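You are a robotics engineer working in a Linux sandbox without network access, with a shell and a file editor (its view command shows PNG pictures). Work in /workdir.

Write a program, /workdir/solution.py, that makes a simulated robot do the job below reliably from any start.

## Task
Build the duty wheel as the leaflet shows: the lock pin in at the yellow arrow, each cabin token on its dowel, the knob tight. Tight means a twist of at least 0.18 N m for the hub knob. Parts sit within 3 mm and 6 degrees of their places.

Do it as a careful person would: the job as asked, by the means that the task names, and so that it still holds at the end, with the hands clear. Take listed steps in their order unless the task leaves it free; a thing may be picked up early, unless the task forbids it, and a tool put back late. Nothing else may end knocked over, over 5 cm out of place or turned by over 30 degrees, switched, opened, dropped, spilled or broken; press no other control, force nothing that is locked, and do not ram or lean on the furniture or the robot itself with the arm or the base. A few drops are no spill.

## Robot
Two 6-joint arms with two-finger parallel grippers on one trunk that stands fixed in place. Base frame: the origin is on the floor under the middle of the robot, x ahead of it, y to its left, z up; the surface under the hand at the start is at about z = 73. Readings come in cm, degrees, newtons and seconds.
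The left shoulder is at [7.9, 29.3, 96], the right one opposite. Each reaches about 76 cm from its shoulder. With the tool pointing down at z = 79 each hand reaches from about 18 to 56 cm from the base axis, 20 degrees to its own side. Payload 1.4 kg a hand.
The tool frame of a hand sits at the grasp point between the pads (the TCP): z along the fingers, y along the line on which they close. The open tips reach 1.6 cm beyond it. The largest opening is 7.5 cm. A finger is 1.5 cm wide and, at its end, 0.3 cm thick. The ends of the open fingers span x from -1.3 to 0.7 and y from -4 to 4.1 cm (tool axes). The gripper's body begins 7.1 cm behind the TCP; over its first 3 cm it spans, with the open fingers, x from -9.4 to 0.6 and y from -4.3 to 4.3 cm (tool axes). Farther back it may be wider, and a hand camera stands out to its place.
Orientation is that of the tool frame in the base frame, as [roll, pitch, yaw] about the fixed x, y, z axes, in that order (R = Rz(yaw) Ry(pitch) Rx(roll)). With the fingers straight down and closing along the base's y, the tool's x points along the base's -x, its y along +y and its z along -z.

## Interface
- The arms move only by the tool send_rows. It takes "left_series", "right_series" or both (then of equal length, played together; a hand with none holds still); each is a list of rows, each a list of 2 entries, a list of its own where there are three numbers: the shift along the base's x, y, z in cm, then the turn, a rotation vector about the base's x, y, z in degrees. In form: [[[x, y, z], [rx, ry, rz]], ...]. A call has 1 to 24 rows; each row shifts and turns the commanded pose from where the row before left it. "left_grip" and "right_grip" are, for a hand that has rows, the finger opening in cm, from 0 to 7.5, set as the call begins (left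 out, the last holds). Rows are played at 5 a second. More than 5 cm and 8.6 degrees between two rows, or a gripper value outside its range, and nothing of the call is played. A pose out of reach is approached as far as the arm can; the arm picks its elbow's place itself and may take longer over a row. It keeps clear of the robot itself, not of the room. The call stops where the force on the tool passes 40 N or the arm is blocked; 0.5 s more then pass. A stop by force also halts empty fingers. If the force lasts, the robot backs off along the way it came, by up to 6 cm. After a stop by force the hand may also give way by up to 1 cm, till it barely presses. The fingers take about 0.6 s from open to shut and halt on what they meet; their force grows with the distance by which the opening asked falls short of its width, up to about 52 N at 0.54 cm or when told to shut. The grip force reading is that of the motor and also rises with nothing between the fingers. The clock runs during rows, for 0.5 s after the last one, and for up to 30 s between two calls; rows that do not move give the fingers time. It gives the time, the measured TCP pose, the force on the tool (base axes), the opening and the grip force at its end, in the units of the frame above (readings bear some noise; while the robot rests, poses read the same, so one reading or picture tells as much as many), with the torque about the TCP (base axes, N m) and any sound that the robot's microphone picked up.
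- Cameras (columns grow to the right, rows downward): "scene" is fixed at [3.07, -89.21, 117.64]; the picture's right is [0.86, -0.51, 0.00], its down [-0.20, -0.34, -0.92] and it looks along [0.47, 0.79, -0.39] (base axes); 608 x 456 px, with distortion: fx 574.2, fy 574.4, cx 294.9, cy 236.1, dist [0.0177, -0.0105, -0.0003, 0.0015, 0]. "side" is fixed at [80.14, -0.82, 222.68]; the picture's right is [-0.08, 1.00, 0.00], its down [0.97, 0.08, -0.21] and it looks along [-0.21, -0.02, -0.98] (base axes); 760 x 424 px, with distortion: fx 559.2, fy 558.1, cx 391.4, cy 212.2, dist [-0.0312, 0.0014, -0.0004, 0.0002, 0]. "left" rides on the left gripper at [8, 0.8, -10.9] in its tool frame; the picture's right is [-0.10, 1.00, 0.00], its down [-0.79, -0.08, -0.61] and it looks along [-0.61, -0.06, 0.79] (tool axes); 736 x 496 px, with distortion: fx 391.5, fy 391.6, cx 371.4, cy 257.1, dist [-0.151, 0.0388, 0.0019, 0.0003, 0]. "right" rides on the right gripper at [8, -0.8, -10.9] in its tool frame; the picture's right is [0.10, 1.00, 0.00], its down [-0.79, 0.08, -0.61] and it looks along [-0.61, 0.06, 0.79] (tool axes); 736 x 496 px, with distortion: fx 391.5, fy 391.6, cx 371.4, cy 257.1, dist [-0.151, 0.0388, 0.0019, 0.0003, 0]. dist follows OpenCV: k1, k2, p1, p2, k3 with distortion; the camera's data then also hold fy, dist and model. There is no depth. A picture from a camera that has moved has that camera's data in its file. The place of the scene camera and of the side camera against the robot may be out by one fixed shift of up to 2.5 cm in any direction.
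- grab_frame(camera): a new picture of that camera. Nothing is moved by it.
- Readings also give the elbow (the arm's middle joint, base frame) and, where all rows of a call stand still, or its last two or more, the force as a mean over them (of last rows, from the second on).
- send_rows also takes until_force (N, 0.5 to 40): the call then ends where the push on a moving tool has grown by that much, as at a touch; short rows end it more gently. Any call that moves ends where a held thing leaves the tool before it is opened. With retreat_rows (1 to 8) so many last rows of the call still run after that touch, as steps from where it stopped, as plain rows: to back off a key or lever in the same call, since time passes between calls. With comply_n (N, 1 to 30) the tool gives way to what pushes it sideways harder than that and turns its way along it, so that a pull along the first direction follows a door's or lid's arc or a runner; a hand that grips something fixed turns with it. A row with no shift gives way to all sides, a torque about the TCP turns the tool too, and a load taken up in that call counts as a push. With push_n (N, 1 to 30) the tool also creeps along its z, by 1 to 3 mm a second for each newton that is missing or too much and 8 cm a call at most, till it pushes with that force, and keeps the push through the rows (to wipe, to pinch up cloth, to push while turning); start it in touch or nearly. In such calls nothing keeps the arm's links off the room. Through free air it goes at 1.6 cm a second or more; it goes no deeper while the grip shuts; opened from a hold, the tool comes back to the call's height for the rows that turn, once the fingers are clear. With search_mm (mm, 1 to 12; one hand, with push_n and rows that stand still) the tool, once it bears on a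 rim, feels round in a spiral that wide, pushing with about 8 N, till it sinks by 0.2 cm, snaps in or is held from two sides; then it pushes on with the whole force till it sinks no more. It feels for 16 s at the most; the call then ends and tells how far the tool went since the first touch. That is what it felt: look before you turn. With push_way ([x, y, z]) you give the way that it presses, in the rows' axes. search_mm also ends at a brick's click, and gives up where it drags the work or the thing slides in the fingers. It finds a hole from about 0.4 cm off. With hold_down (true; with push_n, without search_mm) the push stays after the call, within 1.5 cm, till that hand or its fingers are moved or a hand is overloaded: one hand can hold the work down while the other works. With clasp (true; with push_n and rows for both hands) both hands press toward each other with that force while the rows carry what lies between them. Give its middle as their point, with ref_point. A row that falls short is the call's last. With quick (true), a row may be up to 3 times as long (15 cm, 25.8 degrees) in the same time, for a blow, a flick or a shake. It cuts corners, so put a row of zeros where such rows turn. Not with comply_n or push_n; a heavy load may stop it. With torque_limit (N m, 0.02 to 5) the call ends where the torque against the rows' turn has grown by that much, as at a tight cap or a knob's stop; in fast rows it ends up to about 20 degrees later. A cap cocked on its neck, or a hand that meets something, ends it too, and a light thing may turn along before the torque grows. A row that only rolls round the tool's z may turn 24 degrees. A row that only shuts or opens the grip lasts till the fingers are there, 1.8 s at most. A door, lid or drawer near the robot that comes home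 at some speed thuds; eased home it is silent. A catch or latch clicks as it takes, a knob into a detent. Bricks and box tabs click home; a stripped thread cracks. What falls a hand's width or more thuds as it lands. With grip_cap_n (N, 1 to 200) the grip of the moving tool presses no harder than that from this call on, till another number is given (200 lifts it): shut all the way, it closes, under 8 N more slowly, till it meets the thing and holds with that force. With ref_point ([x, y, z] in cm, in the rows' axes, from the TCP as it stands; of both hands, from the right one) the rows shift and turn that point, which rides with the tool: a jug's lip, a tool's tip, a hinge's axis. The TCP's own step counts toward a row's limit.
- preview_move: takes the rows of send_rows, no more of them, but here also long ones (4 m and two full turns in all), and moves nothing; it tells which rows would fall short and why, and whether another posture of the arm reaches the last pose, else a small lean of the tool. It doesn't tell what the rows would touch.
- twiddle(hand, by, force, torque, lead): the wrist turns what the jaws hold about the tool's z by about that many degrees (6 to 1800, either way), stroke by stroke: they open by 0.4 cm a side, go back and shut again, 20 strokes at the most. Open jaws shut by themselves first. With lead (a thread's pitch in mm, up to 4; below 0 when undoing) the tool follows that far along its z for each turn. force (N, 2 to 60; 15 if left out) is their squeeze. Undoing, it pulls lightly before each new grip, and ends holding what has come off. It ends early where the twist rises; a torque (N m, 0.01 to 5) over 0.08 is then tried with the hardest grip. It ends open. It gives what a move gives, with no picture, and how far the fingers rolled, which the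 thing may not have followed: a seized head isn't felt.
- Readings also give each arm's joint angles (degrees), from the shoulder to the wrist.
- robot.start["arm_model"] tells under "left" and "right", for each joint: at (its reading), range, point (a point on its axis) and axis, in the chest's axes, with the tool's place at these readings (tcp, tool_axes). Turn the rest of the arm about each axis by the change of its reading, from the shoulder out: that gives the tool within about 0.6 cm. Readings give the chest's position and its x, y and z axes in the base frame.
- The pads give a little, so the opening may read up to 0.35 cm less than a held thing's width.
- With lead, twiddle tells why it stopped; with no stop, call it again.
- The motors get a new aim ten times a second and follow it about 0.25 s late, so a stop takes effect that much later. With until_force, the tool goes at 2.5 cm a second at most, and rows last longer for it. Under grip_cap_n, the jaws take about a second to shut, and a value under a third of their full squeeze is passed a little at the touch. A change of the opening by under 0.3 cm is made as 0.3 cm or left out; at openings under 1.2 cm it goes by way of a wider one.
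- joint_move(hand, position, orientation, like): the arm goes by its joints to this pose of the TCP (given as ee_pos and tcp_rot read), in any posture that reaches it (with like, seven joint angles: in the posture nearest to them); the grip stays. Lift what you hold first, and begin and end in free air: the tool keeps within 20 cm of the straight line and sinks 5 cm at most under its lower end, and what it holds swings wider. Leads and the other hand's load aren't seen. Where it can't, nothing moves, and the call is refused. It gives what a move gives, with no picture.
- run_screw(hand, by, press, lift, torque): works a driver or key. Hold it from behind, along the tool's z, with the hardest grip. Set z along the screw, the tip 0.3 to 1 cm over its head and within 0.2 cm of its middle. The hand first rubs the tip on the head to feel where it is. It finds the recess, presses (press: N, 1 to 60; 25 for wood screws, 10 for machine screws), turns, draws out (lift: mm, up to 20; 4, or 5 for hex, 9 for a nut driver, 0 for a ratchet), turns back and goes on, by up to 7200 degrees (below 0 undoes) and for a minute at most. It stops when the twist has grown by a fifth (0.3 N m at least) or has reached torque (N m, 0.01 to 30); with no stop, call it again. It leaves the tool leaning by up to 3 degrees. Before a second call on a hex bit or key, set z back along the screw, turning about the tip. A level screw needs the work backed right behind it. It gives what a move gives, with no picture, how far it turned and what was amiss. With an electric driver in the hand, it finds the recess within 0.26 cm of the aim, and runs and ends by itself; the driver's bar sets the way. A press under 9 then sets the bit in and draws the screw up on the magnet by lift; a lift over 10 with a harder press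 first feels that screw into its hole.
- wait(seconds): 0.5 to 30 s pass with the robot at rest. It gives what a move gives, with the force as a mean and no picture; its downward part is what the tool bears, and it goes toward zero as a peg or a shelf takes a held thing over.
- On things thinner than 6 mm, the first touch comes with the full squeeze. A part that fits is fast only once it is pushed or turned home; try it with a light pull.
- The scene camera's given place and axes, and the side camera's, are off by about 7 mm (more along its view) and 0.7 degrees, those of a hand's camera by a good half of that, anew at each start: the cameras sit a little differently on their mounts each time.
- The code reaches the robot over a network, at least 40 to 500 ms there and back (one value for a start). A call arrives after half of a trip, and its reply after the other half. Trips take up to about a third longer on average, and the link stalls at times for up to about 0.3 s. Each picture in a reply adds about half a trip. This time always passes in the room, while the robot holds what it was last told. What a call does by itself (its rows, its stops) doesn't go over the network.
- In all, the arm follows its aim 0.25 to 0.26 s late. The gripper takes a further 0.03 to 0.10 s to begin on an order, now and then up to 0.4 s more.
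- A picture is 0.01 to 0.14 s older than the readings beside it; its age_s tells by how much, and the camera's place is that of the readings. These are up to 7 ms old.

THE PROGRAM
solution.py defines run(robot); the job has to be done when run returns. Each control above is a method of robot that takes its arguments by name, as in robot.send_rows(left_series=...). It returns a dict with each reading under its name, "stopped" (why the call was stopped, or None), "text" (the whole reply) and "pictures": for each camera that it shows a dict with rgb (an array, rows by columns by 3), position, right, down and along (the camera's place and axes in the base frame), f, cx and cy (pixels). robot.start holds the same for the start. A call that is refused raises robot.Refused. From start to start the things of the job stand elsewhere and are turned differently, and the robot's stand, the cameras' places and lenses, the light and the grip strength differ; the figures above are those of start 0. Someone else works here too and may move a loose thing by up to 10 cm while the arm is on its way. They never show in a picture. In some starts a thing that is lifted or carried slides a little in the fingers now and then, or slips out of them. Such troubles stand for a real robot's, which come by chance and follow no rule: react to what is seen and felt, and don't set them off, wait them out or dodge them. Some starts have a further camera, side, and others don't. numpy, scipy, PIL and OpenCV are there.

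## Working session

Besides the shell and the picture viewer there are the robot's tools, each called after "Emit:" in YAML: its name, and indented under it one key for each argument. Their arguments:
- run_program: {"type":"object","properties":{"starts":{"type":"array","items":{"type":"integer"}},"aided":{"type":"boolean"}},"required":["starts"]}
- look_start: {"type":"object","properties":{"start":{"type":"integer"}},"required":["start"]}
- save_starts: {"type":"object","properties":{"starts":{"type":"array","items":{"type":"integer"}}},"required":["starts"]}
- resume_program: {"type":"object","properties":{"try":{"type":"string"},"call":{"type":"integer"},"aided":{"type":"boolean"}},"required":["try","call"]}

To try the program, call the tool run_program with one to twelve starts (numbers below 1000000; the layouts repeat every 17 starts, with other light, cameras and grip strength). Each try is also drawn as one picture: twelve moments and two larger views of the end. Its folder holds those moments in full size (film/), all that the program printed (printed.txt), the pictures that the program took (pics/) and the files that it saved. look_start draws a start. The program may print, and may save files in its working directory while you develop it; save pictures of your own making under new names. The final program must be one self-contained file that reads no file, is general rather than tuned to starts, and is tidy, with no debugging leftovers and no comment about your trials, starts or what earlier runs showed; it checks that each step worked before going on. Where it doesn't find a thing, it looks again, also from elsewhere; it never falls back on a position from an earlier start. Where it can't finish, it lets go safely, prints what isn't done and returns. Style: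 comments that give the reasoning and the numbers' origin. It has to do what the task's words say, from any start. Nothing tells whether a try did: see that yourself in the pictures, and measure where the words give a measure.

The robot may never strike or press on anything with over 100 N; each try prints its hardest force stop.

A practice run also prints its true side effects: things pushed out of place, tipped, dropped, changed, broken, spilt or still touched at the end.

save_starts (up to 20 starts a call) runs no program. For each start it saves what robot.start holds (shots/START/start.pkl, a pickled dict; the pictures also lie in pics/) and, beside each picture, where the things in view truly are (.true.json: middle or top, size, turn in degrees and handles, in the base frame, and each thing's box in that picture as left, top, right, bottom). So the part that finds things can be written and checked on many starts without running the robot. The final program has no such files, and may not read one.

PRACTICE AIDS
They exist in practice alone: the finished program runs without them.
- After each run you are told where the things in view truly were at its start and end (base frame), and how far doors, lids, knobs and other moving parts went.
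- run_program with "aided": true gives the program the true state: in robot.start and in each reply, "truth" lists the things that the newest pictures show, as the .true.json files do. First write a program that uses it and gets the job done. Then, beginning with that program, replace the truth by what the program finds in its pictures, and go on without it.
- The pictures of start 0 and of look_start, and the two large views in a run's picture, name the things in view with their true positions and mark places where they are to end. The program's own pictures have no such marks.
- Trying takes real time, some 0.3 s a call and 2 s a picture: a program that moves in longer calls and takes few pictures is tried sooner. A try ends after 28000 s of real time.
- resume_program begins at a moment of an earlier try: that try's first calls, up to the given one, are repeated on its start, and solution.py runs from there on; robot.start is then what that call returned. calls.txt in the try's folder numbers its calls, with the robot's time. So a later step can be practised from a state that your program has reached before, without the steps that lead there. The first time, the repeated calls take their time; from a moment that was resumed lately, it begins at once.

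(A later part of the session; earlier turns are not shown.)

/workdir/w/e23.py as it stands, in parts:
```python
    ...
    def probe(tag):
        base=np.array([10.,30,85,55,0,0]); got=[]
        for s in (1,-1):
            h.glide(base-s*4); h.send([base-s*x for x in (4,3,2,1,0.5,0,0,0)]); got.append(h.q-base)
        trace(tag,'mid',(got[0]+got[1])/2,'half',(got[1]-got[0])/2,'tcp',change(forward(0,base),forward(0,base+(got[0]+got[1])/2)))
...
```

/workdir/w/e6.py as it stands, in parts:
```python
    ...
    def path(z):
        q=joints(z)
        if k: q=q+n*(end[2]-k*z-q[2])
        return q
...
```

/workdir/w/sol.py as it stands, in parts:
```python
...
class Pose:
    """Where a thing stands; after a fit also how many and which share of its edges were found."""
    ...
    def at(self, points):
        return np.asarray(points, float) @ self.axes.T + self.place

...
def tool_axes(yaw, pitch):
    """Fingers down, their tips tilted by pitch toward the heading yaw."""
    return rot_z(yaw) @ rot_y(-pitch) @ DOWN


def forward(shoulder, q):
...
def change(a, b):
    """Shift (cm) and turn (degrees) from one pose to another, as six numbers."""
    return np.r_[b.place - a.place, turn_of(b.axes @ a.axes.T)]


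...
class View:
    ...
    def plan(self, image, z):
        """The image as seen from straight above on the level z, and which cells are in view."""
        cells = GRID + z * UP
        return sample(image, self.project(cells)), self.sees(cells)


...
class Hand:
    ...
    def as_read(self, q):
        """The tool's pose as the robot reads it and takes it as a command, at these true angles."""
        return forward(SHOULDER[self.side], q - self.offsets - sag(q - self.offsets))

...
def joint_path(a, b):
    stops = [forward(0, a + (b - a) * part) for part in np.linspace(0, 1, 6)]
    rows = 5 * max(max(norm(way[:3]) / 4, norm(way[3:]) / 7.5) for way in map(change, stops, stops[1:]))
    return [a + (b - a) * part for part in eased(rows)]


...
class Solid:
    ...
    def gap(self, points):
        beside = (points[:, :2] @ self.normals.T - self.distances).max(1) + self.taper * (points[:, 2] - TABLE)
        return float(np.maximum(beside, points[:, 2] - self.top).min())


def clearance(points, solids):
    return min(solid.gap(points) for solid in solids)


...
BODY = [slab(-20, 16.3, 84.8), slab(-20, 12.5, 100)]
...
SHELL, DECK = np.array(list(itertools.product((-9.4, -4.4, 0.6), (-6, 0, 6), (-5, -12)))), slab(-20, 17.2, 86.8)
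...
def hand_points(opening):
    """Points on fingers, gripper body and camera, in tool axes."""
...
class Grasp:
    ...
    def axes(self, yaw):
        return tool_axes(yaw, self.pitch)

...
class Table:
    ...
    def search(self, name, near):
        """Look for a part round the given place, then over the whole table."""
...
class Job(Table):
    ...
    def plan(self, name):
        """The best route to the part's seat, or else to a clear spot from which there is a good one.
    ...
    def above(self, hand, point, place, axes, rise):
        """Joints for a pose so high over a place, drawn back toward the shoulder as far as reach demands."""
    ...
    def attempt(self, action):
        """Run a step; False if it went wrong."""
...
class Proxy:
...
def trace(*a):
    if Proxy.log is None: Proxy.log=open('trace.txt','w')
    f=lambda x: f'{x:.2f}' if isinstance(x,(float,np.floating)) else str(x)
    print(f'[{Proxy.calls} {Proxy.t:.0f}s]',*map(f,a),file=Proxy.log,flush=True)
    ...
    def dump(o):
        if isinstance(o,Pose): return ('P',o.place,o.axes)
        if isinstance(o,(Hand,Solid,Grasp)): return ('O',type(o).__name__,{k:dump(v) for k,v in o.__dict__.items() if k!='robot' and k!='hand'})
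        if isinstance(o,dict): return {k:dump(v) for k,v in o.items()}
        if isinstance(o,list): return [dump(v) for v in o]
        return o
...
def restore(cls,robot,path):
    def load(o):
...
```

```bash
cd /workdir; sed -n 265,305p src/80_work.py; cat runs/041_start110/printed.txt; tail -60 runs/041_start110/trace.txt | cut -c1-260
```

```text
            hand.lower(grasp.held.place, wheel.at(entry + shift), axes, 2.5, sink)
            foot = self.aim(grasp, known)[1]
            # The knob sinks by only 0.23 cm before it is turned, so it also has to be seen centred.
            sunk = entry[2] - foot[2]
            if sunk > 0.4 or name == "knob" and sunk > 0.12 and norm(foot[:2]) < 0.35:
                return wheel, foot[2], axes
            trace("MISSED")
        raise Trouble(f"the {name} did not go in")

    def press_home(self, grasp, wheel, height, axes, known):
        """Take an entered part on down, rocking it where it catches; True once it is on its seat."""
        hand, name = grasp.hand, grasp.name
        middle, last, rocks = self.seat(name) * [1, 1, 0], np.inf, 0
        while height > SEAT[name] + 0.3:
            if height < last - 0.25:
                goal = max(height - (1.2 if height > STEP - 0.3 else 4), SEAT[name] - 0.4)
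                hand.slide(grasp.held.place, wheel.at(middle + goal * UP), axes, step=0.7)
            elif rocks < 3:
                rocks += 1
                trace("ROCK")
                # Pressed down, the arm pushes outward too, so the rocking is centred a little inward.
                way = rot_z(hand.bearing(wheel.place))
                place = wheel.at(middle + (height - 0.9) * UP) - way @ [0.15 * rocks, 0, 0]
                hand.follow([hand.reach(grasp.held.place, place + 0.3 * way @ step, axes) for step in ROCKING])
            else:
                return False
            last = height
            height = self.aim(grasp, known)[1][2]
        return True

    def put_on(self, grasp, yaw, known=None):
        """Enter the part and press it home; where it stays stuck, draw it off and begin anew."""
        hand, name = grasp.hand, grasp.name
        for _ in range(4):
            wheel, height, axes = self.enter(grasp, yaw, known)
            if name == "knob" or self.press_home(grasp, wheel, height, axes, known):
                turned = wrap((hand.pose * grasp.held).yaw - wheel.yaw)
                self.release(grasp)
                return turned
            self.lift(hand, grasp.held.place, BOARD_TOP + ENTRY[name] + 0.5 - (hand.pose * grasp.held).place[2], 0)
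        raise Trouble(f"the {name} does not go home")
Trouble: the left arm was stopped: out of reach.
Trouble: the left arm was stopped: out of reach.
Trouble: the right arm was stopped: out of reach.
Trouble: the right arm was stopped: out of reach.
Trouble: the left arm was stopped: out of reach.
Trouble: the right arm was stopped: out of reach.
Trouble: the left arm was stopped: out of reach.
Not done: the blue is not on, the yellow is not on, the red is not on, the green is not on, the purple is not on, the orange is not on, the collar is not on, the knob is not on, the knob is not tight.
[101 210s]   at [-0.   -0.08  2.74] lean 0.13 wheel [50.45 -1.9  74.33] 0.61 0.98 231 F [1.1, 0.4, -0.2] J3 68
[103 213s]   held [ 0.02 -0.01  0.02] up [0.35 0.17] 0.89 291
[103 213s]   at [ 0.08 -0.07 -0.01] lean 0.11 wheel [50.45 -1.9  74.33] 0.61 0.98 231 F [0.2, -0.4, 2.8] J3 71
[107 217s] disc [-0.02 -0.06  0.91] -9.98 0.05 0.95 262 0.99 147
[107 217s] CHECKPOINT turn_arrow1
[109 220s] disc [-0.03 -0.09  0.92] -10.04 0.07 0.95 244 1.00 133
[111 228s]    settle [-0.06  0.15 -0.06] [33.27 51.3  72.74 36.03 -1.73 -4.77] [ 0.15  0.16 -0.14  0.02  0.09  0.04] [ 1.  1.  1. -1.  1.  1.] [ 0.32  1.65  0.88 -1.41  0.81  0.76] [0.6, -0.7, 0.9]
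[112 229s] grip 3.12 13.50
[113 231s] turned 10.04 9.66
[118 238s] disc [-0.07 -0.09  0.92] -0.24 0.12 0.96 251 0.99 146
[118 238s] CHECKPOINT put_pin1
[118 238s] ===== pin 1.60 right 47 4.26 28.18 None
[120 241s] far [ 71.45 -25.62  72.51] 1.00
[122 245s] near [ 71.45 -25.17  72.46] 1.00 miss [-0.1   0.66 -0.32] J3 67
[124 249s] near [ 71.47 -25.16  72.46] 1.00 miss [ 0.08  0.02 -0.01] J3 66
[125 251s] grip 1.67 42.00
[128 256s]   held [-0.08  0.03  0.08] up [-0.08 -0.25] 1.00 45
[128 256s]   at [-0.11  0.02  4.99] lean 0.57 wheel [50.48 -2.08 74.56] 0.30 0.93 125 F [4.7, 1.2, -1.5] J3 87
[130 259s]   held [-0.08  0.03  0.08] up [-0.08 -0.25] 1.00 45
[130 259s]   at [-0.02 -0.22  3.34] lean 0.29 wheel [50.39 -1.99 74.25] 0.56 0.90 188 F [0.1, 0.1, 2.1] J3 88
[132 263s]   held [-0.08  0.03  0.08] up [-0.08 -0.25] 1.00 45
[132 263s]   at [-0.02  0.05  3.27] lean 0.02 wheel [50.38 -2.01 74.24] 0.60 0.88 184 F [1.0, -1.0, 1.9] J3 88
[134 267s]   held [-0.08  0.03  0.08] up [-0.08 -0.25] 1.00 45
[134 267s]   at [0.07 0.15 1.76] lean 0.41 wheel [50.39 -2.   74.22] 0.62 0.83 188 F [-0.1, 0.7, 1.2] J3 88
[136 270s]   held [-0.08  0.03  0.08] up [-0.08 -0.25] 0.00 0
[136 270s]   at [ 0.11  0.12 -0.04] lean 0.84 wheel [50.49 -2.1  74.2 ] 0.76 0.81 185 F [-0.4, -0.7, 2.2] J3 89
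[140 275s] done pin [-0.02 -0.03 -0.09] -0.99 0.88 0.89
[140 275s] CHECKPOINT put_blue1
[140 275s] ===== blue 0.50 left -15 -3.48 -45.73 [28.  9. 73.]
[143 290s] far [22.94 28.87 72.58] 0.95
[145 293s] near [22.99 28.91 72.29] 0.93 miss [ 0.45  0.03 -0.14] J3 138
[147 297s] near [23.02 28.91 72.22] 0.94 miss [ 0.14 -0.03 -0.08] J3 138
[148 298s] grip 4.10 40.50
[151 303s]   held [-0.15  0.   -0.01] up [-0.56 -0.6 ] 1.00 91
[157 314s] CHECKPOINT put_blue2
[157 314s] ===== blue 1.13 right 25 62.75 26.76 None
[160 323s] moved blue [27.97  8.95 72.86] [18.28 11.33 73.23]
[160 323s] far [18.29 11.29 73.27] 0.99
[160 323s] CHECKPOINT put_blue3
[160 323s] ===== blue 1.73 left -30 0.06 -45.73 [28.  9. 73.]
[162 342s] TROUBLE the left arm was stopped: out of reach
[167 350s] CHECKPOINT put_blue4
[167 350s] ===== blue 1.73 left -30 0.06 -45.73 [28.  9. 73.]
[168 363s] TROUBLE the left arm was stopped: out of reach
[173 372s] CHECKPOINT put_blue5
[173 372s] ===== blue 2.43 right -30 -4.08 13.83 [ 36. -23.  73.]
[174 387s] TROUBLE the right arm was stopped: out of reach
[179 397s] CHECKPOINT put_blue6
[179 397s] ===== blue 2.43 right -30 -4.08 13.83 [ 36. -23.  73.]
[180 412s] TROUBLE the right arm was stopped: out of reach
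[185 422s] CHECKPOINT put_blue7
[185 422s] ===== blue 2.73 left -30 0.06 -45.73 [28.  9. 73.]
[186 436s] TROUBLE the left arm was stopped: out of reach
[191 444s] CHECKPOINT put_blue8
[191 444s] ===== blue 3.43 right -30 -4.08 13.83 [ 36. -23.  73.]
[192 459s] TROUBLE the right arm was stopped: out of reach
[197 469s] CHECKPOINT put_blue9
[197 469s] ===== blue 3.73 left -30 0.06 -45.73 [28.  9. 73.]
[198 482s] TROUBLE the left arm was stopped: out of reach
[203 490s] GIVE UP
```

```bash
cd /workdir; sed -n 158,200p runs/041_start110/calls.txt | cut -c1-330; cat w/harness.py; cat w/e22.py; cat w/e4.py; cat src/10_base.py
```

```text
158 318.5 s send_rows
159 323.1 s send_rows
160 323.3 s grab_frame
161 338.5 s send_rows
162 341.7 s send_rows
163 343.0 s send_rows
164 345.2 s send_rows
165 348.4 s send_rows
166 349.2 s joint_move
167 349.9 s joint_move
168 363.4 s send_rows
169 364.8 s send_rows
170 367.0 s send_rows
171 370.1 s send_rows
172 370.9 s joint_move
173 371.7 s joint_move
174 386.9 s send_rows
175 388.2 s send_rows
176 390.4 s send_rows
177 391.2 s joint_move
178 396.0 s send_rows
179 396.8 s joint_move
180 412.1 s send_rows
181 413.5 s send_rows
182 415.7 s send_rows
183 416.5 s joint_move
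184 421.0 s send_rows
185 421.8 s joint_move
186 435.7 s send_rows
187 437.1 s send_rows
188 439.2 s send_rows
189 442.4 s send_rows
190 443.2 s joint_move
191 444.0 s joint_move
192 459.0 s send_rows
193 460.4 s send_rows
194 462.5 s send_rows
195 463.3 s joint_move
196 467.9 s send_rows
197 468.7 s joint_move
198 481.6 s send_rows
199 483.0 s send_rows
200 485.2 s send_rows


# ======== development harness
import pickle, os, sys, time, traceback
np.set_printoptions(precision=2, suppress=True, linewidth=200)
class Proxy:
    calls=0; t=0; log=None; pics=0
    def __init__(s,robot): Proxy.robot=robot; s.start=robot.start; s.Refused=robot.Refused
    def __getattr__(s,n):
        if n.startswith('__'): raise AttributeError(n)
        f=getattr(Proxy.robot,n)
        def call(**k):
            r=f(**k); Proxy.calls+=1; Proxy.t=r.get('t',Proxy.t)
            if n=='grab_frame': Proxy.pics+=1
            if r.get('truth'): TRUTH.update({t['name']:t for t in r['truth']})
            return r
        return call
    def __reduce__(s): return (_proxy,())
TRUTH={}
def _proxy(): return Proxy.me
def trace(*a):
    if Proxy.log is None: Proxy.log=open('trace.txt','w')
    f=lambda x: f'{x:.2f}' if isinstance(x,(float,np.floating)) else str(x)
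    print(f'[{Proxy.calls} {Proxy.t:.0f}s]',*map(f,a),file=Proxy.log,flush=True)
def keep(tag,v,*poses):
    if Proxy.log is None: return
    os.makedirs('dbg',exist_ok=True)
    if not hasattr(v,'dbg'):
        v.dbg=np.ascontiguousarray(np.uint8(v.rgb.clip(0,255))[:,:,::-1]); v.tag=f'{Proxy.calls:04d}'
        cs,_=cv2.findContours(np.uint8(v.hidden>.5),cv2.RETR_LIST,cv2.CHAIN_APPROX_NONE); cv2.drawContours(v.dbg,cs,-1,(0,200,200),1)
        pickle.dump(dict(pic=v.picture,place=v.place,axes=v.axes,tool=(v.tool.place,v.tool.axes),hidden=np.packbits(v.hidden>.5),gain=v.gain),open(f'dbg/{v.tag}.pkl','wb')) if SAVE_RAW else None
    for q in poses:
        if q is None or not hasattr(q,'rows'): continue
        for r,m in zip(q.rows,q.miss):
            x,y=np.int32(r[3:5]+.5); cv2.rectangle(v.dbg,(int(x),int(y)),(int(x)+1,int(y)),(0,255,0) if r[7] and abs(m)<1.2 else (0,0,255) if r[7] else (255,0,0),-1)
    v.txt=getattr(v,'txt',0)+1; cv2.putText(v.dbg,f'{v.tag} {tag}',(5,495-14*v.txt),0,.45,(255,255,255))
    cv2.imwrite(f'dbg/{v.tag}.jpg',v.dbg,[cv2.IMWRITE_JPEG_QUALITY,93])
SAVE_RAW=True
def checkpoint(job,tag):
    for h in job.hands: h.reply={k:v for k,v in h.reply.items() if k not in('pictures','truth')}
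    def dump(o):
        if isinstance(o,Pose): return ('P',o.place,o.axes)
        if isinstance(o,(Hand,Solid,Grasp)): return ('O',type(o).__name__,{k:dump(v) for k,v in o.__dict__.items() if k!='robot' and k!='hand'})
        if isinstance(o,dict): return {k:dump(v) for k,v in o.items()}
        if isinstance(o,list): return [dump(v) for v in o]
        return o
    pickle.dump((Proxy.calls,dump({k:v for k,v in job.__dict__.items() if k!='robot'})),open(f'state_{tag}.pkl','wb')); trace('CHECKPOINT',tag)
def restore(cls,robot,path):
    def load(o):
        if isinstance(o,tuple) and len(o)==3 and isinstance(o[0],str) and o[0]=='P': return Pose(o[1],o[2])
        if isinstance(o,tuple) and len(o)==3 and isinstance(o[0],str) and o[0]=='O':
            x=object.__new__(globals()[o[1]]); x.__dict__.update(load(o[2]))
            if o[1]=='Hand': x.robot=robot
            return x
        if isinstance(o,dict): return {k:load(v) for k,v in o.items()}
        if isinstance(o,list): return [load(v) for v in o]
        return o
    Proxy.calls,d=pickle.load(open(path,'rb')); job=cls(robot) if robot is not None and False else object.__new__(cls)
    job.__dict__.update(load(d)); job.robot=robot; job.lost=job.lost or None
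    for h in job.hands:
        if not hasattr(h,'zeroing') and hasattr(h,'shoulder'): h.zeroing=SHOULDER[h.side]-h.shoulder; h.aimed=h.q
    return job
def guarded(f):
    def run(robot):
        robot=Proxy.me=Proxy(robot)
        try: f(robot)
        except Exception as e:
            trace('CRASH',traceback.format_exc()); print('CRASH',e)
    return run


@guarded
def run(robot):
    job=restore(Job,robot,STATE)
    job.attempt(job.screw_knob)


@guarded
def run(robot):
    job=Job(robot); job.build(); job.finish()
    trace('FINISHED' if job.audited else 'GIVE UP')
"""Build the duty wheel: spacer, disc, lock pin, six tokens, collar, knob."""
import collections
import copy
import functools
import itertools
from dataclasses import dataclass, replace

import cv2
import numpy as np
from scipy.optimize import least_squares
from scipy.spatial.transform import Rotation

TABLE = 73.0
UP = np.array([0.0, 0.0, 1.0])


class Trouble(Exception):
    """A step went wrong in a way that a new look and a new attempt may mend."""


# ---------------------------------------------------------------- rotations

def turn(vector):
    """Matrix of a rotation vector in degrees."""
    return cv2.Rodrigues(np.radians(np.asarray(vector, float)))[0]


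def turn_of(matrix):
    """Rotation vector of a matrix, in degrees."""
    return Rotation.from_matrix(matrix).as_rotvec(degrees=True)


def rot_x(a):
    return turn([a, 0, 0])


def rot_y(a):
    return turn([0, a, 0])


def rot_z(a):
    return turn([0, 0, a])


def wrap(angle):
    return (angle + 180) % 360 - 180


def norm(vector):
    return float(np.linalg.norm(vector))


def heading(vector):
    return float(np.degrees(np.arctan2(vector[1], vector[0])))


def angle_between(a, b):
    return float(np.degrees(np.arctan2(norm(np.cross(a, b)), np.dot(a, b))))


def turn_onto(a, b):
    """Smallest rotation that takes the unit vector a to the unit vector b."""
    axis = np.cross(a, b)
    return turn(axis / (norm(axis) + 1e-12) * angle_between(a, b))


class Pose:
    """Where a thing stands; after a fit also how many and which share of its edges were found."""

    def __init__(self, place, axes=np.eye(3)):
        self.place, self.axes = np.array(place, float), axes
        self.share, self.count, self.score = 0.0, 0, 0.0

    def at(self, points):
        return np.asarray(points, float) @ self.axes.T + self.place

    def local(self, points):
        return (np.asarray(points, float) - self.place) @ self.axes

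    def __mul__(self, other):
        return Pose(self.at(other.place), self.axes @ other.axes)

    def inverse(self):
        return Pose(-self.place @ self.axes, self.axes.T)

    @property
    def yaw(self):
        return heading(self.axes[:, 0])

    @property
    def lean(self):
        return angle_between(self.axes[:, 2], UP)


# --------------------------------------------------------------- kinematics
# Lengths and ranges are those of robot.start["arm_model"].  The six angles are
# counted alike for both arms: base, shoulder, elbow, wrist pitch, wrist swing, roll.

SHOULDER = {"left": np.array([6.0, 30.0, 96.0]), "right": np.array([6.0, -30.0, 96.0])}
UPPER_ARM, FOREARM, WRIST, TOOL = 26.4, np.array([24.5, 0, 6.0]), 7.4, np.array([4.4, 0, 16.63])
STRAIGHT = 13.8  # the elbow's angle when upper arm and forearm are in line
DOWN = np.diag([-1.0, 1.0, -1.0])
# A few degrees inside the stops, and the elbow 13 degrees short of straight, so that
# there is room for the command to lead the joint by its friction.
Q_LOW = np.array([-100.0, -80.0, 27.0, -83.0, -80.0, -113.0])
Q_HIGH = np.array([100.0, 110.0, 168.0, 83.0, 80.0, 113.0])


def tool_axes(yaw, pitch):
    """Fingers down, their tips tilted by pitch toward the heading yaw."""
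    return rot_z(yaw) @ rot_y(-pitch) @ DOWN


def forward(shoulder, q):
    slope = q[1] + q[2] - 90
    hand = rot_y(slope + q[3] - 90)
    wrist = rot_y(q[1])[:, 2] * UPPER_ARM + rot_y(slope) @ FOREARM - hand[:, 2] * WRIST + [2, 0, 0]
    base = rot_z(q[0])
    axes = base @ hand @ rot_x(q[4]) @ rot_z(q[5]) @ DOWN
    return Pose(shoulder + base @ wrist + axes @ TOOL, axes)


def inverse(shoulder, place, axes):
    """Joint angles for a tool pose, or None where the arm is too short."""
    wrist = place - axes @ TOOL - shoulder
    base = heading(wrist)
    m = rot_z(-base) @ axes @ DOWN
    hand = np.degrees(np.arctan2(m[0, 2], m[2, 2]))
    swing = np.degrees(np.arcsin(np.clip(-m[1, 2], -1, 1)))
    roll = np.degrees(np.arctan2(m[1, 0], m[1, 1]))
    x, _, z = rot_z(-base) @ wrist + rot_y(hand)[:, 2] * WRIST - [2, 0, 0]
    fore = norm(FOREARM)
    c = (x * x + z * z - UPPER_ARM ** 2 - fore ** 2) / (2 * UPPER_ARM * fore)
    if abs(c) > 1:
        return None
    bend = np.arccos(c)
    lift = np.degrees(np.arctan2(x, z) - np.arctan2(fore * np.sin(bend), UPPER_ARM + fore * c))
    elbow = np.degrees(bend + np.arctan2(FOREARM[2], FOREARM[0]))
    return np.array([base, lift, elbow, hand - lift - elbow + 180, swing, roll])


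def change(a, b):
    """Shift (cm) and turn (degrees) from one pose to another, as six numbers."""
    return np.r_[b.place - a.place, turn_of(b.axes @ a.axes.T)]


def sag(q):
    """Degrees by which their weight bends upper arm and hand down, unseen by the motors (from camera views)."""
    return np.array([0, 0.5, 0, 1.6, 0, 0]) * np.sin(np.radians([0, q[1], 0, 180 - q[1:4].sum(), 0, 0]))


def true_shoulder(side, offsets):
    """However far its joints are out, an arm reads its tool's place right in one posture: the one it was zeroed in."""
    zeroed = np.array([-5.0 if side == "left" else 5.0, 29, 85, 66, 0, 0])
    return forward(SHOULDER[side], zeroed).place - forward(0, zeroed + offsets + sag(zeroed)).place
```

View /workdir/runs/041_start110/film.png

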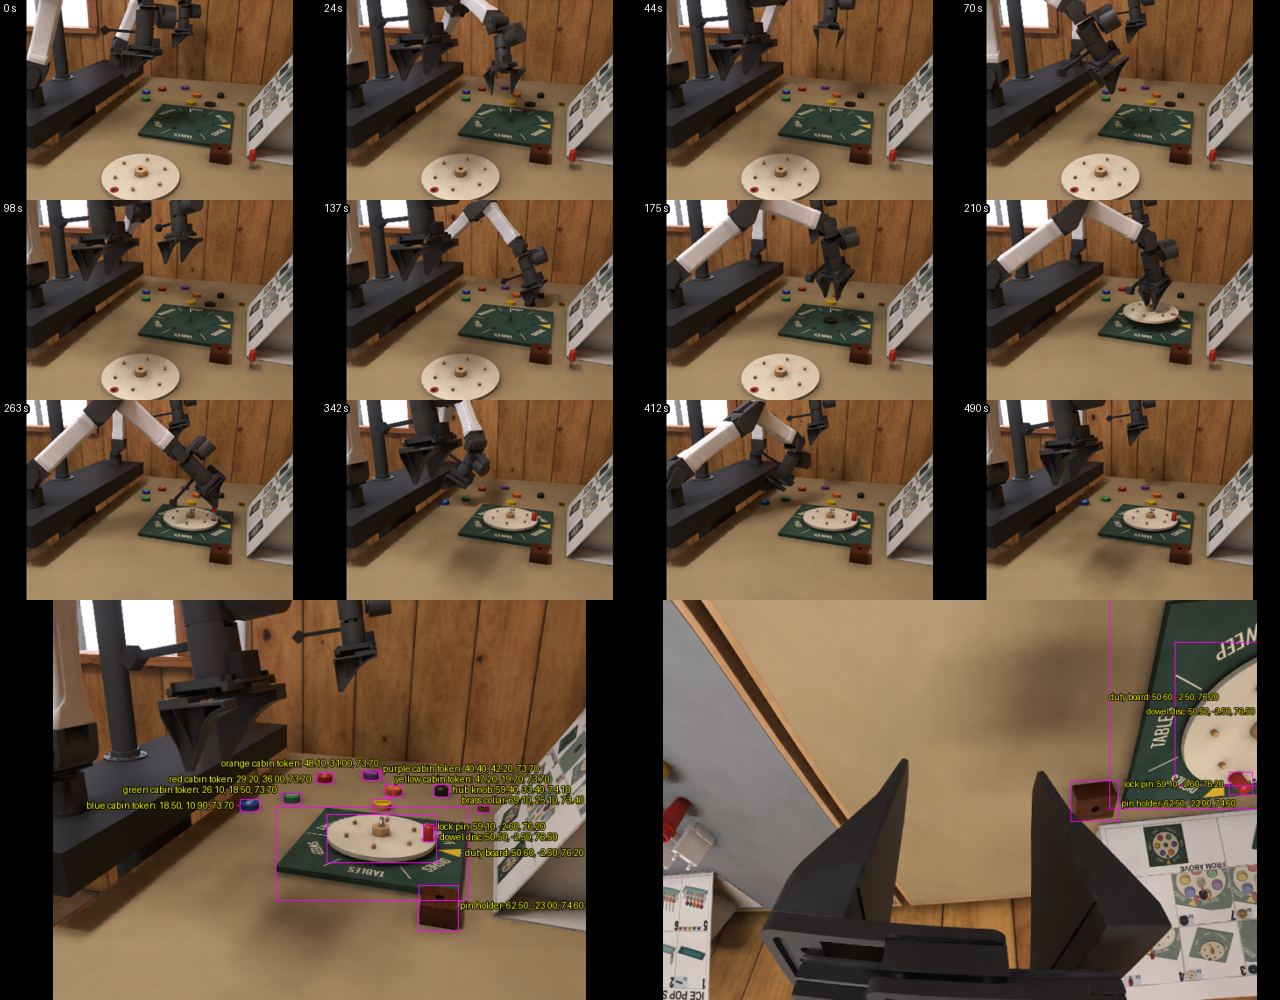

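```bash
cd /workdir; cat w/build.sh; cat > w/e30.py <<'E'


@guarded
def run(robot):
    job=restore(Job,robot,'/workdir/runs/041_start110/state_put_blue3.pkl')
    real=Proxy.robot
    class Spy:
        start=real.start; Refused=real.Refused
        def __getattr__(s,n):
            f=getattr(real,n)
            def call(**k):
                if n=='send_rows':
                    kk={a:b for a,b in k.items() if a.endswith('series')}
                    trace('PREVIEW',real.preview_move(**kk)['text'])
                r=f(**k)
                if n=='send_rows': trace('TEXT',r['text'][:700])
                return r
            return call
    Proxy.robot=Spy()
    job.attempt(functools.partial(job.add,'blue'))
E
bash w/build.sh w/e30.py; python - <<'E'
import sys; sys.path.insert(0,'w')
from sol import *
job=restore(Job,None,'runs/041_start110/state_put_blue3.pkl')
print(job.loose['blue'].place)
(c,g,ty,py),spot=job.plan('blue')
h=g.hand
print(g.pitch,ty,h.q)
for rise in (0,2.5,6.5):
    q=job.above(h,g.foot,job.loose['blue'].place,g.axes(ty),rise)
    print(rise,q,DECK.gap(h.as_read(q).at(SHELL)),h.as_read(q).place, clearance(forward(h.shoulder,q).at(hand_points(5.8)),BODY))
for s in joint_path(h.q,q): print(s,round(DECK.gap(h.as_read(s).at(SHELL)),1))
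E
```

```text
#!/bin/bash
# usage: build.sh [dev file]  -> solution.py (with harness) ; always writes w/sol.py
cd /workdir
cat src/[0-9]*.py w/harness.py > w/sol.py
if [ -n "$1" ]; then cat w/sol.py "$@" > solution.py; fi
python -m py_compile w/sol.py solution.py
[18.29 11.29 73.27]
-30 0.05973679873323334 [10.08 -0.72 99.9  70.35  1.07  0.08]
0 [-38.91  40.22 119.81  44.15 -18.33  35.01] 2.3043759813977296 [17.8  10.88 75.3 ] 1.0189798849860203
2.5 [-38.91  35.65 119.71  48.81 -18.33  35.01] 2.3171962408861084 [17.81 10.87 77.78] 1.0189798849860203
6.5 [-38.91  29.   118.4   56.77 -18.33  35.01] 2.3444336175292406 [17.83 10.85 81.74] 1.0189798849860203
[  7.74   0.69 100.78  69.71   0.15   1.75] 16.4
[  3.08   3.52 102.54  68.41  -1.7    5.07] 15.0
[ -1.59   6.36 104.31  67.12  -3.55   8.4 ] 15.1
[ -6.25   9.19 106.07  65.83  -5.4   11.73] 14.7
[-10.92  12.02 107.83  64.53  -7.24  15.05] 13.9
[-15.58  14.85 109.59  63.24  -9.09  18.38] 12.7
[-20.25  17.68 111.35  61.95 -10.94  21.71] 11.2
[-24.91  20.51 113.11  60.65 -12.79  25.03] 9.3
[-29.58  23.34 114.88  59.36 -14.63  28.36] 7.2
[-34.25  26.17 116.64  58.07 -16.48  31.69] 4.9
[-37.74  28.29 117.96  57.1  -17.87  34.18] 3.0
[-38.91  29.   118.4   56.77 -18.33  35.01] 2.3
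```

Emit:
resume_program:
  try: "041_start110"
  call: 160

```text
start 110: the program ran to its end; ended at 342 s after 4 calls; force stops 0; side effects: none; picture: runs/042_start110/film.png
truly, at the start (base frame, cm): duty board middle [50.6, -2.5, 76.2], turned -91.0 degrees; spacer ring middle [55.6, 21.0, 73.4], turned 154.0 degrees; brass collar middle [69.1, 25.1, 73.4], turned 99.0 degrees; dowel disc middle [43.7, -38.1, 74.2], turned 153.0 degrees; lock pin middle [71.2, -25.6, 75.7], turned -64.0 degrees; blue cabin token middle [22.8, 28.7, 73.7], turned -33.0 degrees; yellow cabin token middle [47.2, 19.7, 73.7], turned -165.0 degrees; red cabin token middle [29.2, 36.0, 73.7], turned 94.0 degrees; green cabin token middle [26.1, 18.5, 73.7], turned -152.0 degrees; purple cabin token middle [40.4, 42.2, 73.7], turned 169.0 degrees; orange cabin token middle [48.1, 31.0, 73.7], turned 156.0 degrees; hub knob middle [59.4, 33.4, 74.1], turned -12.0 degrees; pin holder middle [62.5, -23.0, 74.6], turned -90.0 degrees
truly, at the end (base frame, cm): duty board middle [50.6, -2.5, 76.2], turned -91.0 degrees; spacer ring middle [50.6, -2.5, 74.9], turned 127.0 degrees; brass collar middle [69.1, 25.1, 73.4], turned 99.0 degrees; dowel disc middle [50.5, -2.5, 76.5], turned -91.0 degrees; lock pin middle [59.1, -2.6, 76.2], turned -40.0 degrees; blue cabin token middle [18.5, 10.9, 73.7], turned -89.0 degrees; yellow cabin token middle [47.2, 19.7, 73.7], turned -165.0 degrees; red cabin token middle [29.2, 36.0, 73.7], turned 94.0 degrees; green cabin token middle [26.1, 18.5, 73.7], turned -152.0 degrees; purple cabin token middle [40.4, 42.2, 73.7], turned 169.0 degrees; orange cabin token middle [48.1, 31.0, 73.7], turned 156.0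 degrees; hub knob middle [59.4, 33.4, 74.1], turned -12.0 degrees; pin holder middle [62.5, -23.0, 74.6], turned -90.0 degrees
Trouble: the left arm was stopped: out of reach.
```

```bash
cd /workdir; cat runs/042_start110/trace.txt
```

```text
[160 0s] ===== blue 1.73 left -30 0.06 -45.73 [28.  9. 73.]
[160 0s] PREVIEW every row is in reach
[160 0s] TEXT t: 339.2
left_ee_pos: [33.78, 35.5, 99.49]
left_tcp_rot: [177.9, 13.3, -169.9]
left_ft_force: [2.4, 0.2, 0.8]
left_wrist_torque: [0.02, -0.01, 0.01]
left_grip_width: 5.28
left_grasp_force: 0.1
left_joint angles: [-10.0, -0.2, 0.0, 100.6, 66.3, 92.1, 0.1]
left_elbow: [7.89, 30.29, 122.4]
right_ee_pos: [34.18, -37.43, 99.48]
right_tcp_rot: [178.9, 15.0, 165.8]
right_ft_force: [-0.1, 0.2, -1.4]
right_wrist_torque: [-0.08, -0.02, 0.0]
right_grip_width: 5.78
right_grasp_force: 0.1
right_joint angles: [-15.4, 0.0, 0.0, 100.5, 64.5, 88.6, -1.1]
right_elbow: [7.92, -30.5, 122.39]
right joints allow a turn about the tool's z of: [120.0, -120.0]
chest position: [0.01, 0.0, 95.99]
chest axes: [[1.0, 0.
[161 339s] PREVIEW left hand would fall short: row 13 (row 13: the arm would meet the robot's body; short by 0.7 cm and 1.0 degrees; no clear posture reaches the last pose from here; it does with the tool turned by [0.0, -30.0, 0.0] degrees about the base axes)
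[161 339s] TEXT t: 342.4
left_ee_pos: [18.27, 11.05, 81.84]
left_tcp_rot: [-179.0, -27.1, 179.0]
left_ft_force: [0.7, 0.5, 0.8]
left_wrist_torque: [0.05, -0.01, -0.04]
left_grip_width: 5.78
left_grasp_force: 0.0
left_joint angles: [38.4, 29.2, 0.0, 118.5, 53.8, 73.1, 34.5]
left_elbow: [17.7, 20.71, 118.99]
left hand out of reach, approached as far as the arm can: row 13 (row 13: the arm would meet the robot's body; short by 0.5 cm and 1.0 degrees)
right_ee_pos: [34.2, -37.44, 99.53]
right_tcp_rot: [178.8, 15.1, 165.7]
right_ft_force: [0.3, 0.7, -1.6]
right_wrist_torque: [-0.04, 0.0, -0.01]
right_grip_width: 5.78
right_grasp_force: 0.1
right_joint angles: [-15.5, 0.0, 0.0, 100.4, 64.5, 88.5, -1.1]
right_elbo
[162 342s] TROUBLE the left arm was stopped: out of reach
```

```bash
cd /workdir; cat > w/e31.py <<'E'


@guarded
def run(robot):
    import re
    job=restore(Job,robot,'/workdir/runs/041_start110/state_put_blue3.pkl')
    h=job.hands[0]; out=[]
    for y in (11,28):
      for pitch in (-45,-30,-15,0,15):
        for yaw in (-90,-60,-30,0,30):
          for z in (75,78,82):
            axes=tool_axes(yaw,pitch)
            rows=[]; cur=h.command
            xs=[30,26]+list(np.arange(24,13.2,-0.5))
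            for x in xs:
                goal=Pose([x,y,z],axes); w=change(cur,goal); cur=goal
                rows.append([w[:3].round(2).tolist(),w[3:].round(2).tolist()])
            t=robot.preview_move(left_series=rows)['text']
            trace(y,pitch,yaw,z,t[:330])
            out.append((y,pitch,yaw,z,xs,t))
    pickle.dump(out,open('probe.pkl','wb'))
E
bash w/build.sh w/e31.py
```

```text
(no output)
```

Emit:
resume_program:
  try: "041_start110"
  call: 160

```text
start 110: the program ran to its end; ended at 333 s after 150 calls; force stops 0; side effects: none; picture: runs/043_start110/film.png
truly, at the start (base frame, cm): duty board middle [50.6, -2.5, 76.2], turned -91.0 degrees; spacer ring middle [55.6, 21.0, 73.4], turned 154.0 degrees; brass collar middle [69.1, 25.1, 73.4], turned 99.0 degrees; dowel disc middle [43.7, -38.1, 74.2], turned 153.0 degrees; lock pin middle [71.2, -25.6, 75.7], turned -64.0 degrees; blue cabin token middle [22.8, 28.7, 73.7], turned -33.0 degrees; yellow cabin token middle [47.2, 19.7, 73.7], turned -165.0 degrees; red cabin token middle [29.2, 36.0, 73.7], turned 94.0 degrees; green cabin token middle [26.1, 18.5, 73.7], turned -152.0 degrees; purple cabin token middle [40.4, 42.2, 73.7], turned 169.0 degrees; orange cabin token middle [48.1, 31.0, 73.7], turned 156.0 degrees; hub knob middle [59.4, 33.4, 74.1], turned -12.0 degrees; pin holder middle [62.5, -23.0, 74.6], turned -90.0 degrees
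truly, at the end (base frame, cm): duty board middle [50.6, -2.5, 76.2], turned -91.0 degrees; brass collar middle [69.1, 25.1, 73.4], turned 99.0 degrees; dowel disc middle [50.5, -2.5, 76.5], turned -91.0 degrees; lock pin middle [59.1, -2.6, 76.2], turned -40.0 degrees; blue cabin token middle [18.5, 10.9, 73.7], turned -89.0 degrees; yellow cabin token middle [47.2, 19.7, 73.7], turned -165.0 degrees; red cabin token middle [29.2, 36.0, 73.7], turned 94.0 degrees; green cabin token middle [26.1, 18.5, 73.7], turned -152.0 degrees; purple cabin token middle [40.4, 42.2, 73.7], turned 169.0 degrees; orange cabin token middle [48.1, 31.0, 73.7], turned 156.0 degrees; hub knob middle [59.4, 33.4, 74.1], turned -12.0 degrees
```

```bash
cd /workdir; head -6 runs/043_start110/trace.txt | cut -c1-420; python - <<'E'
import pickle,re
out=pickle.load(open('runs/043_start110/probe.pkl','rb'))
import collections
tab=collections.defaultdict(dict)
for y,p,yaw,z,xs,t in out:
    m=re.search(r'fall short: rows? (\d+)',t)
    why=re.search(r'\(row \d+: ([^;]*);',t)
    tab[y,p,z][yaw]=('%.1f'%xs[int(m.group(1))-1]+(' ' if 'body' in why.group(1) else '*')) if m else 'none '
for k,v in tab.items(): print(k,v)
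E
```

```text
[161 0s] 11 -45 -90 75 left hand would fall short: row 1, 2, 3, 4, 5, 6, 7, 8, 9, 10, 11, 12, 13, 14, 15, 16, 17, 18, 19, 20, 21, 22, 23, 24 (row 1: the arm would meet the other arm; short by 6.5 cm and 21.0 degrees; no clear posture reaches the last pose from here)
[162 0s] 11 -45 -90 78 left hand would fall short: row 1, 2, 3, 4, 5, 6, 7, 8, 9, 10, 11, 12, 13, 14, 15, 16, 17, 18, 19, 20, 21, 22, 23, 24 (row 1: the arm would meet the other arm; short by 5.4 cm and 18.0 degrees; no clear posture reaches the last pose from here)
[163 0s] 11 -45 -90 82 left hand would fall short: row 1, 2, 3, 4, 5, 6, 7, 8, 9, 10, 11, 12, 13, 14, 15, 16, 17, 18, 19, 20, 21, 22, 23, 24 (row 1: the arm would meet the other arm; short by 7.7 cm and 28.0 degrees; no clear posture reaches the last pose from here)
[164 0s] 11 -45 -60 75 left hand would fall short: row 1, 2, 3, 4, 5, 6, 7, 8, 9, 10, 11, 12, 13, 14, 15, 16, 17, 18, 19, 20, 21, 22, 23, 24 (row 1: the arm would meet the other arm; short by 5.7 cm and 14.0 degrees; no clear posture reaches the last pose from here)
[165 0s] 11 -45 -60 78 left hand would fall short: row 1, 2, 3, 4, 5, 6, 7, 8, 9, 10, 11, 12, 13, 14, 15, 16, 17, 18, 19, 20, 21, 22, 23, 24 (row 1: the arm would meet the other arm; short by 4.5 cm and 12.0 degrees; no clear posture reaches the last pose from here)
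[166 0s] 11 -45 -60 82 left hand would fall short: row 1, 2, 3, 4, 5, 6, 7, 8, 9, 10, 11, 12, 13, 14, 15, 16, 17, 18, 19, 20, 21, 22, 23, 24 (row 1: the arm would meet the other arm; short by 6.3 cm and 18.0 degrees; no clear posture reaches the last pose from here)
(11, -45, 75) {-90: '30.0*', -60: '30.0*', -30: '30.0*', 0: '30.0*', 30: '18.5*'}
(11, -45, 78) {-90: '30.0*', -60: '30.0*', -30: '30.0*', 0: '30.0*', 30: '18.0*'}
(11, -45, 82) {-90: '30.0*', -60: '30.0*', -30: '30.0*', 0: '30.0*', 30: '30.0*'}
(11, -30, 75) {-90: '30.0*', -60: '30.0*', -30: '30.0*', 0: '23.0*', 30: '22.5*'}
(11, -30, 78) {-90: '30.0*', -60: '30.0*', -30: '23.5*', 0: '24.0*', 30: '21.0*'}
(11, -30, 82) {-90: '30.0*', -60: '30.0*', -30: '30.0*', 0: '30.0*', 30: '30.0*'}
(11, -15, 75) {-90: '30.0*', -60: '30.0*', -30: '26.0*', 0: '26.0*', 30: '26.0*'}
(11, -15, 78) {-90: '30.0*', -60: '26.0*', -30: '26.0*', 0: '26.0*', 30: '26.0*'}
(11, -15, 82) {-90: '30.0*', -60: '26.0*', -30: '24.0*', 0: '24.0*', 30: '30.0*'}
(11, 0, 75) {-90: '30.0*', -60: '30.0*', -30: '30.0*', 0: '30.0*', 30: '30.0*'}
(11, 0, 78) {-90: '30.0*', -60: '30.0*', -30: '30.0*', 0: '30.0*', 30: '30.0*'}
(11, 0, 82) {-90: '30.0*', -60: '30.0*', -30: '30.0*', 0: '30.0*', 30: '30.0*'}
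(11, 15, 75) {-90: '30.0*', -60: '30.0*', -30: '30.0*', 0: '30.0*', 30: '30.0*'}
(11, 15, 78) {-90: '30.0*', -60: '30.0*', -30: '30.0*', 0: '30.0*', 30: '30.0*'}
(11, 15, 82) {-90: '30.0*', -60: '30.0*', -30: '30.0*', 0: '30.0*', 30: '30.0*'}
(28, -45, 75) {-90: '30.0*', -60: '26.0*', -30: '15.5 ', 0: 'none ', 30: '15.5 '}
(28, -45, 78) {-90: '30.0*', -60: '26.0*', -30: '17.0 ', 0: '15.5 ', 30: '17.0 '}
(28, -45, 82) {-90: '30.0*', -60: '26.0*', -30: '19.0 ', 0: '17.5 ', 30: '18.5 '}
(28, -30, 75) {-90: '30.0*', -60: '26.0*', -30: '16.5 ', 0: '14.0 ', 30: '16.5 '}
(28, -30, 78) {-90: '30.0*', -60: '24.0*', -30: '17.5 ', 0: '16.0 ', 30: '17.5 '}
(28, -30, 82) {-90: '30.0*', -60: '24.0*', -30: '18.5 ', 0: '17.5 ', 30: '18.5 '}
(28, -15, 75) {-90: '26.0*', -60: '20.0 ', -30: '17.5 ', 0: '16.0 ', 30: '17.5 '}
(28, -15, 78) {-90: '26.0*', -60: '20.0 ', -30: '18.0 ', 0: '17.5 ', 30: '18.0 '}
(28, -15, 82) {-90: '26.0*', -60: '19.5 ', -30: '18.5 ', 0: '18.5 ', 30: '18.0 '}
(28, 0, 75) {-90: '21.0 ', -60: '20.5 ', -30: '24.0 ', 0: '24.0 ', 30: '24.0 '}
(28, 0, 78) {-90: '21.0 ', -60: '20.5 ', -30: '19.0 ', 0: '19.5 ', 30: '19.0 '}
(28, 0, 82) {-90: '20.5 ', -60: '20.0 ', -30: '19.0 ', 0: '22.0 ', 30: '18.5 '}
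(28, 15, 75) {-90: '21.0 ', -60: '22.5 ', -30: '26.0 ', 0: '26.0 ', 30: '26.0 '}
(28, 15, 78) {-90: '21.0 ', -60: '21.5 ', -30: '26.0 ', 0: '26.0 ', 30: '26.0 '}
(28, 15, 82) {-90: '20.5 ', -60: '20.5 ', -30: '19.5 ', 0: '23.0 ', 30: '19.5 '}
```

```bash
cd /workdir; cat > w/t50.py <<'E'
import sys,re; sys.path.insert(0,'w')
from sol import *
out=pickle.load(open('runs/043_start110/probe.pkl','rb'))
def lim(P,pitch,yaw,z,X0,Z1,Z0):
    p=P@tool_axes(yaw,pitch).T+[0,0,z]
    m=(p[:,2]<Z0)&(p[:,2]>Z1)
    return X0-p[m,0].min() if m.any() else 0
hp=hand_points(5.28); fing=hp[hp[:,2]>-7]; cam=hp[-28:]
for y,p,yaw,z,xs,t in out:
    m=re.search(r'fall short: rows? (\d+)',t); why=re.search(r'\(row \d+: ([^;]*);',t)
    if y==28 and (not m or 'body' in why.group(1)):
        x=xs[int(m.group(1))-1]+.25 if m else 13
        print(p,yaw,z,'obs',x,'shell %.1f'%lim(SHELL,p,yaw,z,17.2,0,86.8),'fing %.1f'%lim(fing,p,yaw,z,17.2,0,86.8),'fing>78 %.1f'%lim(fing,p,yaw,z,17.2,78,86.8),'cam %.1f'%lim(cam,p,yaw,z,16.3,0,84.8),'cam2 %.1f'%lim(cam,p,yaw,z,12.5,0,100))
E
python w/t50.py
```

```text
-45 -30 75 obs 15.75 shell 17.5 fing 20.0 fing>78 17.1 cam 13.1 cam2 14.1
-45 -30 78 obs 17.25 shell 17.5 fing 20.0 fing>78 19.3 cam 0.0 cam2 14.1
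-45 -30 82 obs 19.25 shell 17.5 fing 20.0 fing>78 20.0 cam 0.0 cam2 14.1
-45 0 75 obs 13 shell 14.1 fing 18.8 fing>78 14.0 cam 10.9 cam2 12.6
-45 0 78 obs 15.75 shell 14.1 fing 18.8 fing>78 17.8 cam 0.0 cam2 12.6
-45 0 82 obs 17.75 shell 14.1 fing 18.8 fing>78 18.8 cam 0.0 cam2 12.6
-45 30 75 obs 15.75 shell 17.5 fing 20.0 fing>78 17.1 cam 13.1 cam2 14.1
-45 30 78 obs 17.25 shell 17.5 fing 20.0 fing>78 19.3 cam 0.0 cam2 14.1
-45 30 82 obs 18.75 shell 17.5 fing 20.0 fing>78 20.0 cam 0.0 cam2 14.1
-30 -30 75 obs 16.75 shell 18.5 fing 19.8 fing>78 18.2 cam 15.1 cam2 17.3
-30 -30 78 obs 17.75 shell 18.5 fing 19.8 fing>78 19.1 cam 0.0 cam2 17.3
-30 -30 82 obs 18.75 shell 18.5 fing 19.8 fing>78 19.8 cam 0.0 cam2 17.3
-30 0 75 obs 14.25 shell 15.2 fing 18.5 fing>78 15.8 cam 13.2 cam2 16.4
-30 0 78 obs 16.25 shell 15.2 fing 18.5 fing>78 17.4 cam 0.0 cam2 16.4
-30 0 82 obs 17.75 shell 15.2 fing 18.5 fing>78 18.5 cam 0.0 cam2 16.4
-30 30 75 obs 16.75 shell 18.5 fing 19.8 fing>78 18.2 cam 15.1 cam2 17.3
-30 30 78 obs 17.75 shell 18.5 fing 19.8 fing>78 19.1 cam 0.0 cam2 17.3
-30 30 82 obs 18.75 shell 18.5 fing 19.8 fing>78 19.8 cam 0.0 cam2 17.3
-15 -60 75 obs 20.25 shell 22.0 fing 21.3 fing>78 21.3 cam 18.5 cam2 18.9
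-15 -60 78 obs 20.25 shell 22.0 fing 21.3 fing>78 21.3 cam 0.0 cam2 18.9
-15 -60 82 obs 19.75 shell 19.6 fing 20.8 fing>78 20.8 cam 0.0 cam2 18.9
-15 -30 75 obs 17.75 shell 19.6 fing 19.5 fing>78 19.1 cam 17.3 cam2 20.7
-15 -30 78 obs 18.25 shell 19.6 fing 19.5 fing>78 19.2 cam 0.0 cam2 20.7
-15 -30 82 obs 18.75 shell 15.4 fing 19.5 fing>78 19.5 cam 0.0 cam2 20.7
-15 0 75 obs 16.25 shell 16.5 fing 18.1 fing>78 16.8 cam 15.7 cam2 20.3
-15 0 78 obs 17.75 shell 16.5 fing 18.1 fing>78 17.6 cam 0.0 cam2 20.3
-15 0 82 obs 18.75 shell 11.7 fing 18.1 fing>78 18.1 cam 0.0 cam2 20.3
-15 30 75 obs 17.75 shell 19.6 fing 19.5 fing>78 19.1 cam 17.3 cam2 20.7
-15 30 78 obs 18.25 shell 19.6 fing 19.5 fing>78 19.2 cam 0.0 cam2 20.7
-15 30 82 obs 18.25 shell 15.4 fing 19.5 fing>78 19.5 cam 0.0 cam2 20.7
0 -90 75 obs 21.25 shell 23.2 fing 22.4 fing>78 22.4 cam 19.2 cam2 15.4
0 -90 78 obs 21.25 shell 23.2 fing 22.4 fing>78 22.4 cam 0.0 cam2 15.4
0 -90 82 obs 20.75 shell 0.0 fing 21.6 fing>78 21.6 cam 0.0 cam2 15.4
0 -60 75 obs 20.75 shell 22.7 fing 22.0 fing>78 22.0 cam 23.7 cam2 20.6
0 -60 78 obs 20.75 shell 22.7 fing 22.0 fing>78 22.0 cam 0.0 cam2 20.6
0 -60 82 obs 20.25 shell 0.0 fing 21.3 fing>78 21.3 cam 0.0 cam2 20.6
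0 -30 75 obs 24.25 shell 20.7 fing 20.3 fing>78 20.3 cam 26.2 cam2 23.6
0 -30 78 obs 19.25 shell 20.7 fing 20.3 fing>78 20.3 cam 0.0 cam2 23.6
0 -30 82 obs 19.25 shell 0.0 fing 19.9 fing>78 19.9 cam 0.0 cam2 23.6
0 0 75 obs 24.25 shell 17.8 fing 17.7 fing>78 17.7 cam 26.0 cam2 23.6
0 0 78 obs 19.75 shell 17.8 fing 17.7 fing>78 17.7 cam 0.0 cam2 23.6
0 0 82 obs 22.25 shell 0.0 fing 17.7 fing>78 17.7 cam 0.0 cam2 23.6
0 30 75 obs 24.25 shell 20.7 fing 20.3 fing>78 20.3 cam 26.2 cam2 23.6
0 30 78 obs 19.25 shell 20.7 fing 20.3 fing>78 20.3 cam 0.0 cam2 23.6
0 30 82 obs 18.75 shell 0.0 fing 19.9 fing>78 19.9 cam 0.0 cam2 23.6
15 -90 75 obs 21.25 shell 23.2 fing 22.4 fing>78 22.4 cam 19.2 cam2 15.4
15 -90 78 obs 21.25 shell 23.2 fing 22.4 fing>78 22.4 cam 19.2 cam2 15.4
15 -90 82 obs 20.75 shell 23.2 fing 22.4 fing>78 22.4 cam 0.0 cam2 15.4
15 -60 75 obs 22.75 shell 24.2 fing 22.8 fing>78 22.8 cam 25.6 cam2 21.8
15 -60 78 obs 21.75 shell 23.3 fing 22.8 fing>78 22.8 cam 24.7 cam2 21.8
15 -60 82 obs 20.75 shell 23.3 fing 22.6 fing>78 22.6 cam 0.0 cam2 21.8
15 -30 75 obs 26.25 shell 23.4 fing 21.7 fing>78 21.7 cam 29.6 cam2 25.8
15 -30 78 obs 26.25 shell 21.8 fing 21.7 fing>78 21.7 cam 28.0 cam2 25.8
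15 -30 82 obs 19.75 shell 21.8 fing 21.4 fing>78 21.4 cam 0.0 cam2 25.8
15 0 75 obs 26.25 shell 20.9 fing 19.4 fing>78 19.4 cam 30.0 cam2 26.2
15 0 78 obs 26.25 shell 19.1 fing 19.4 fing>78 19.4 cam 28.1 cam2 26.2
15 0 82 obs 23.25 shell 19.1 fing 19.0 fing>78 19.0 cam 0.0 cam2 26.2
15 30 75 obs 26.25 shell 23.4 fing 21.7 fing>78 21.7 cam 29.6 cam2 25.8
15 30 78 obs 26.25 shell 21.8 fing 21.7 fing>78 21.7 cam 28.0 cam2 25.8
15 30 82 obs 19.75 shell 21.8 fing 21.4 fing>78 21.4 cam 0.0 cam2 25.8
```

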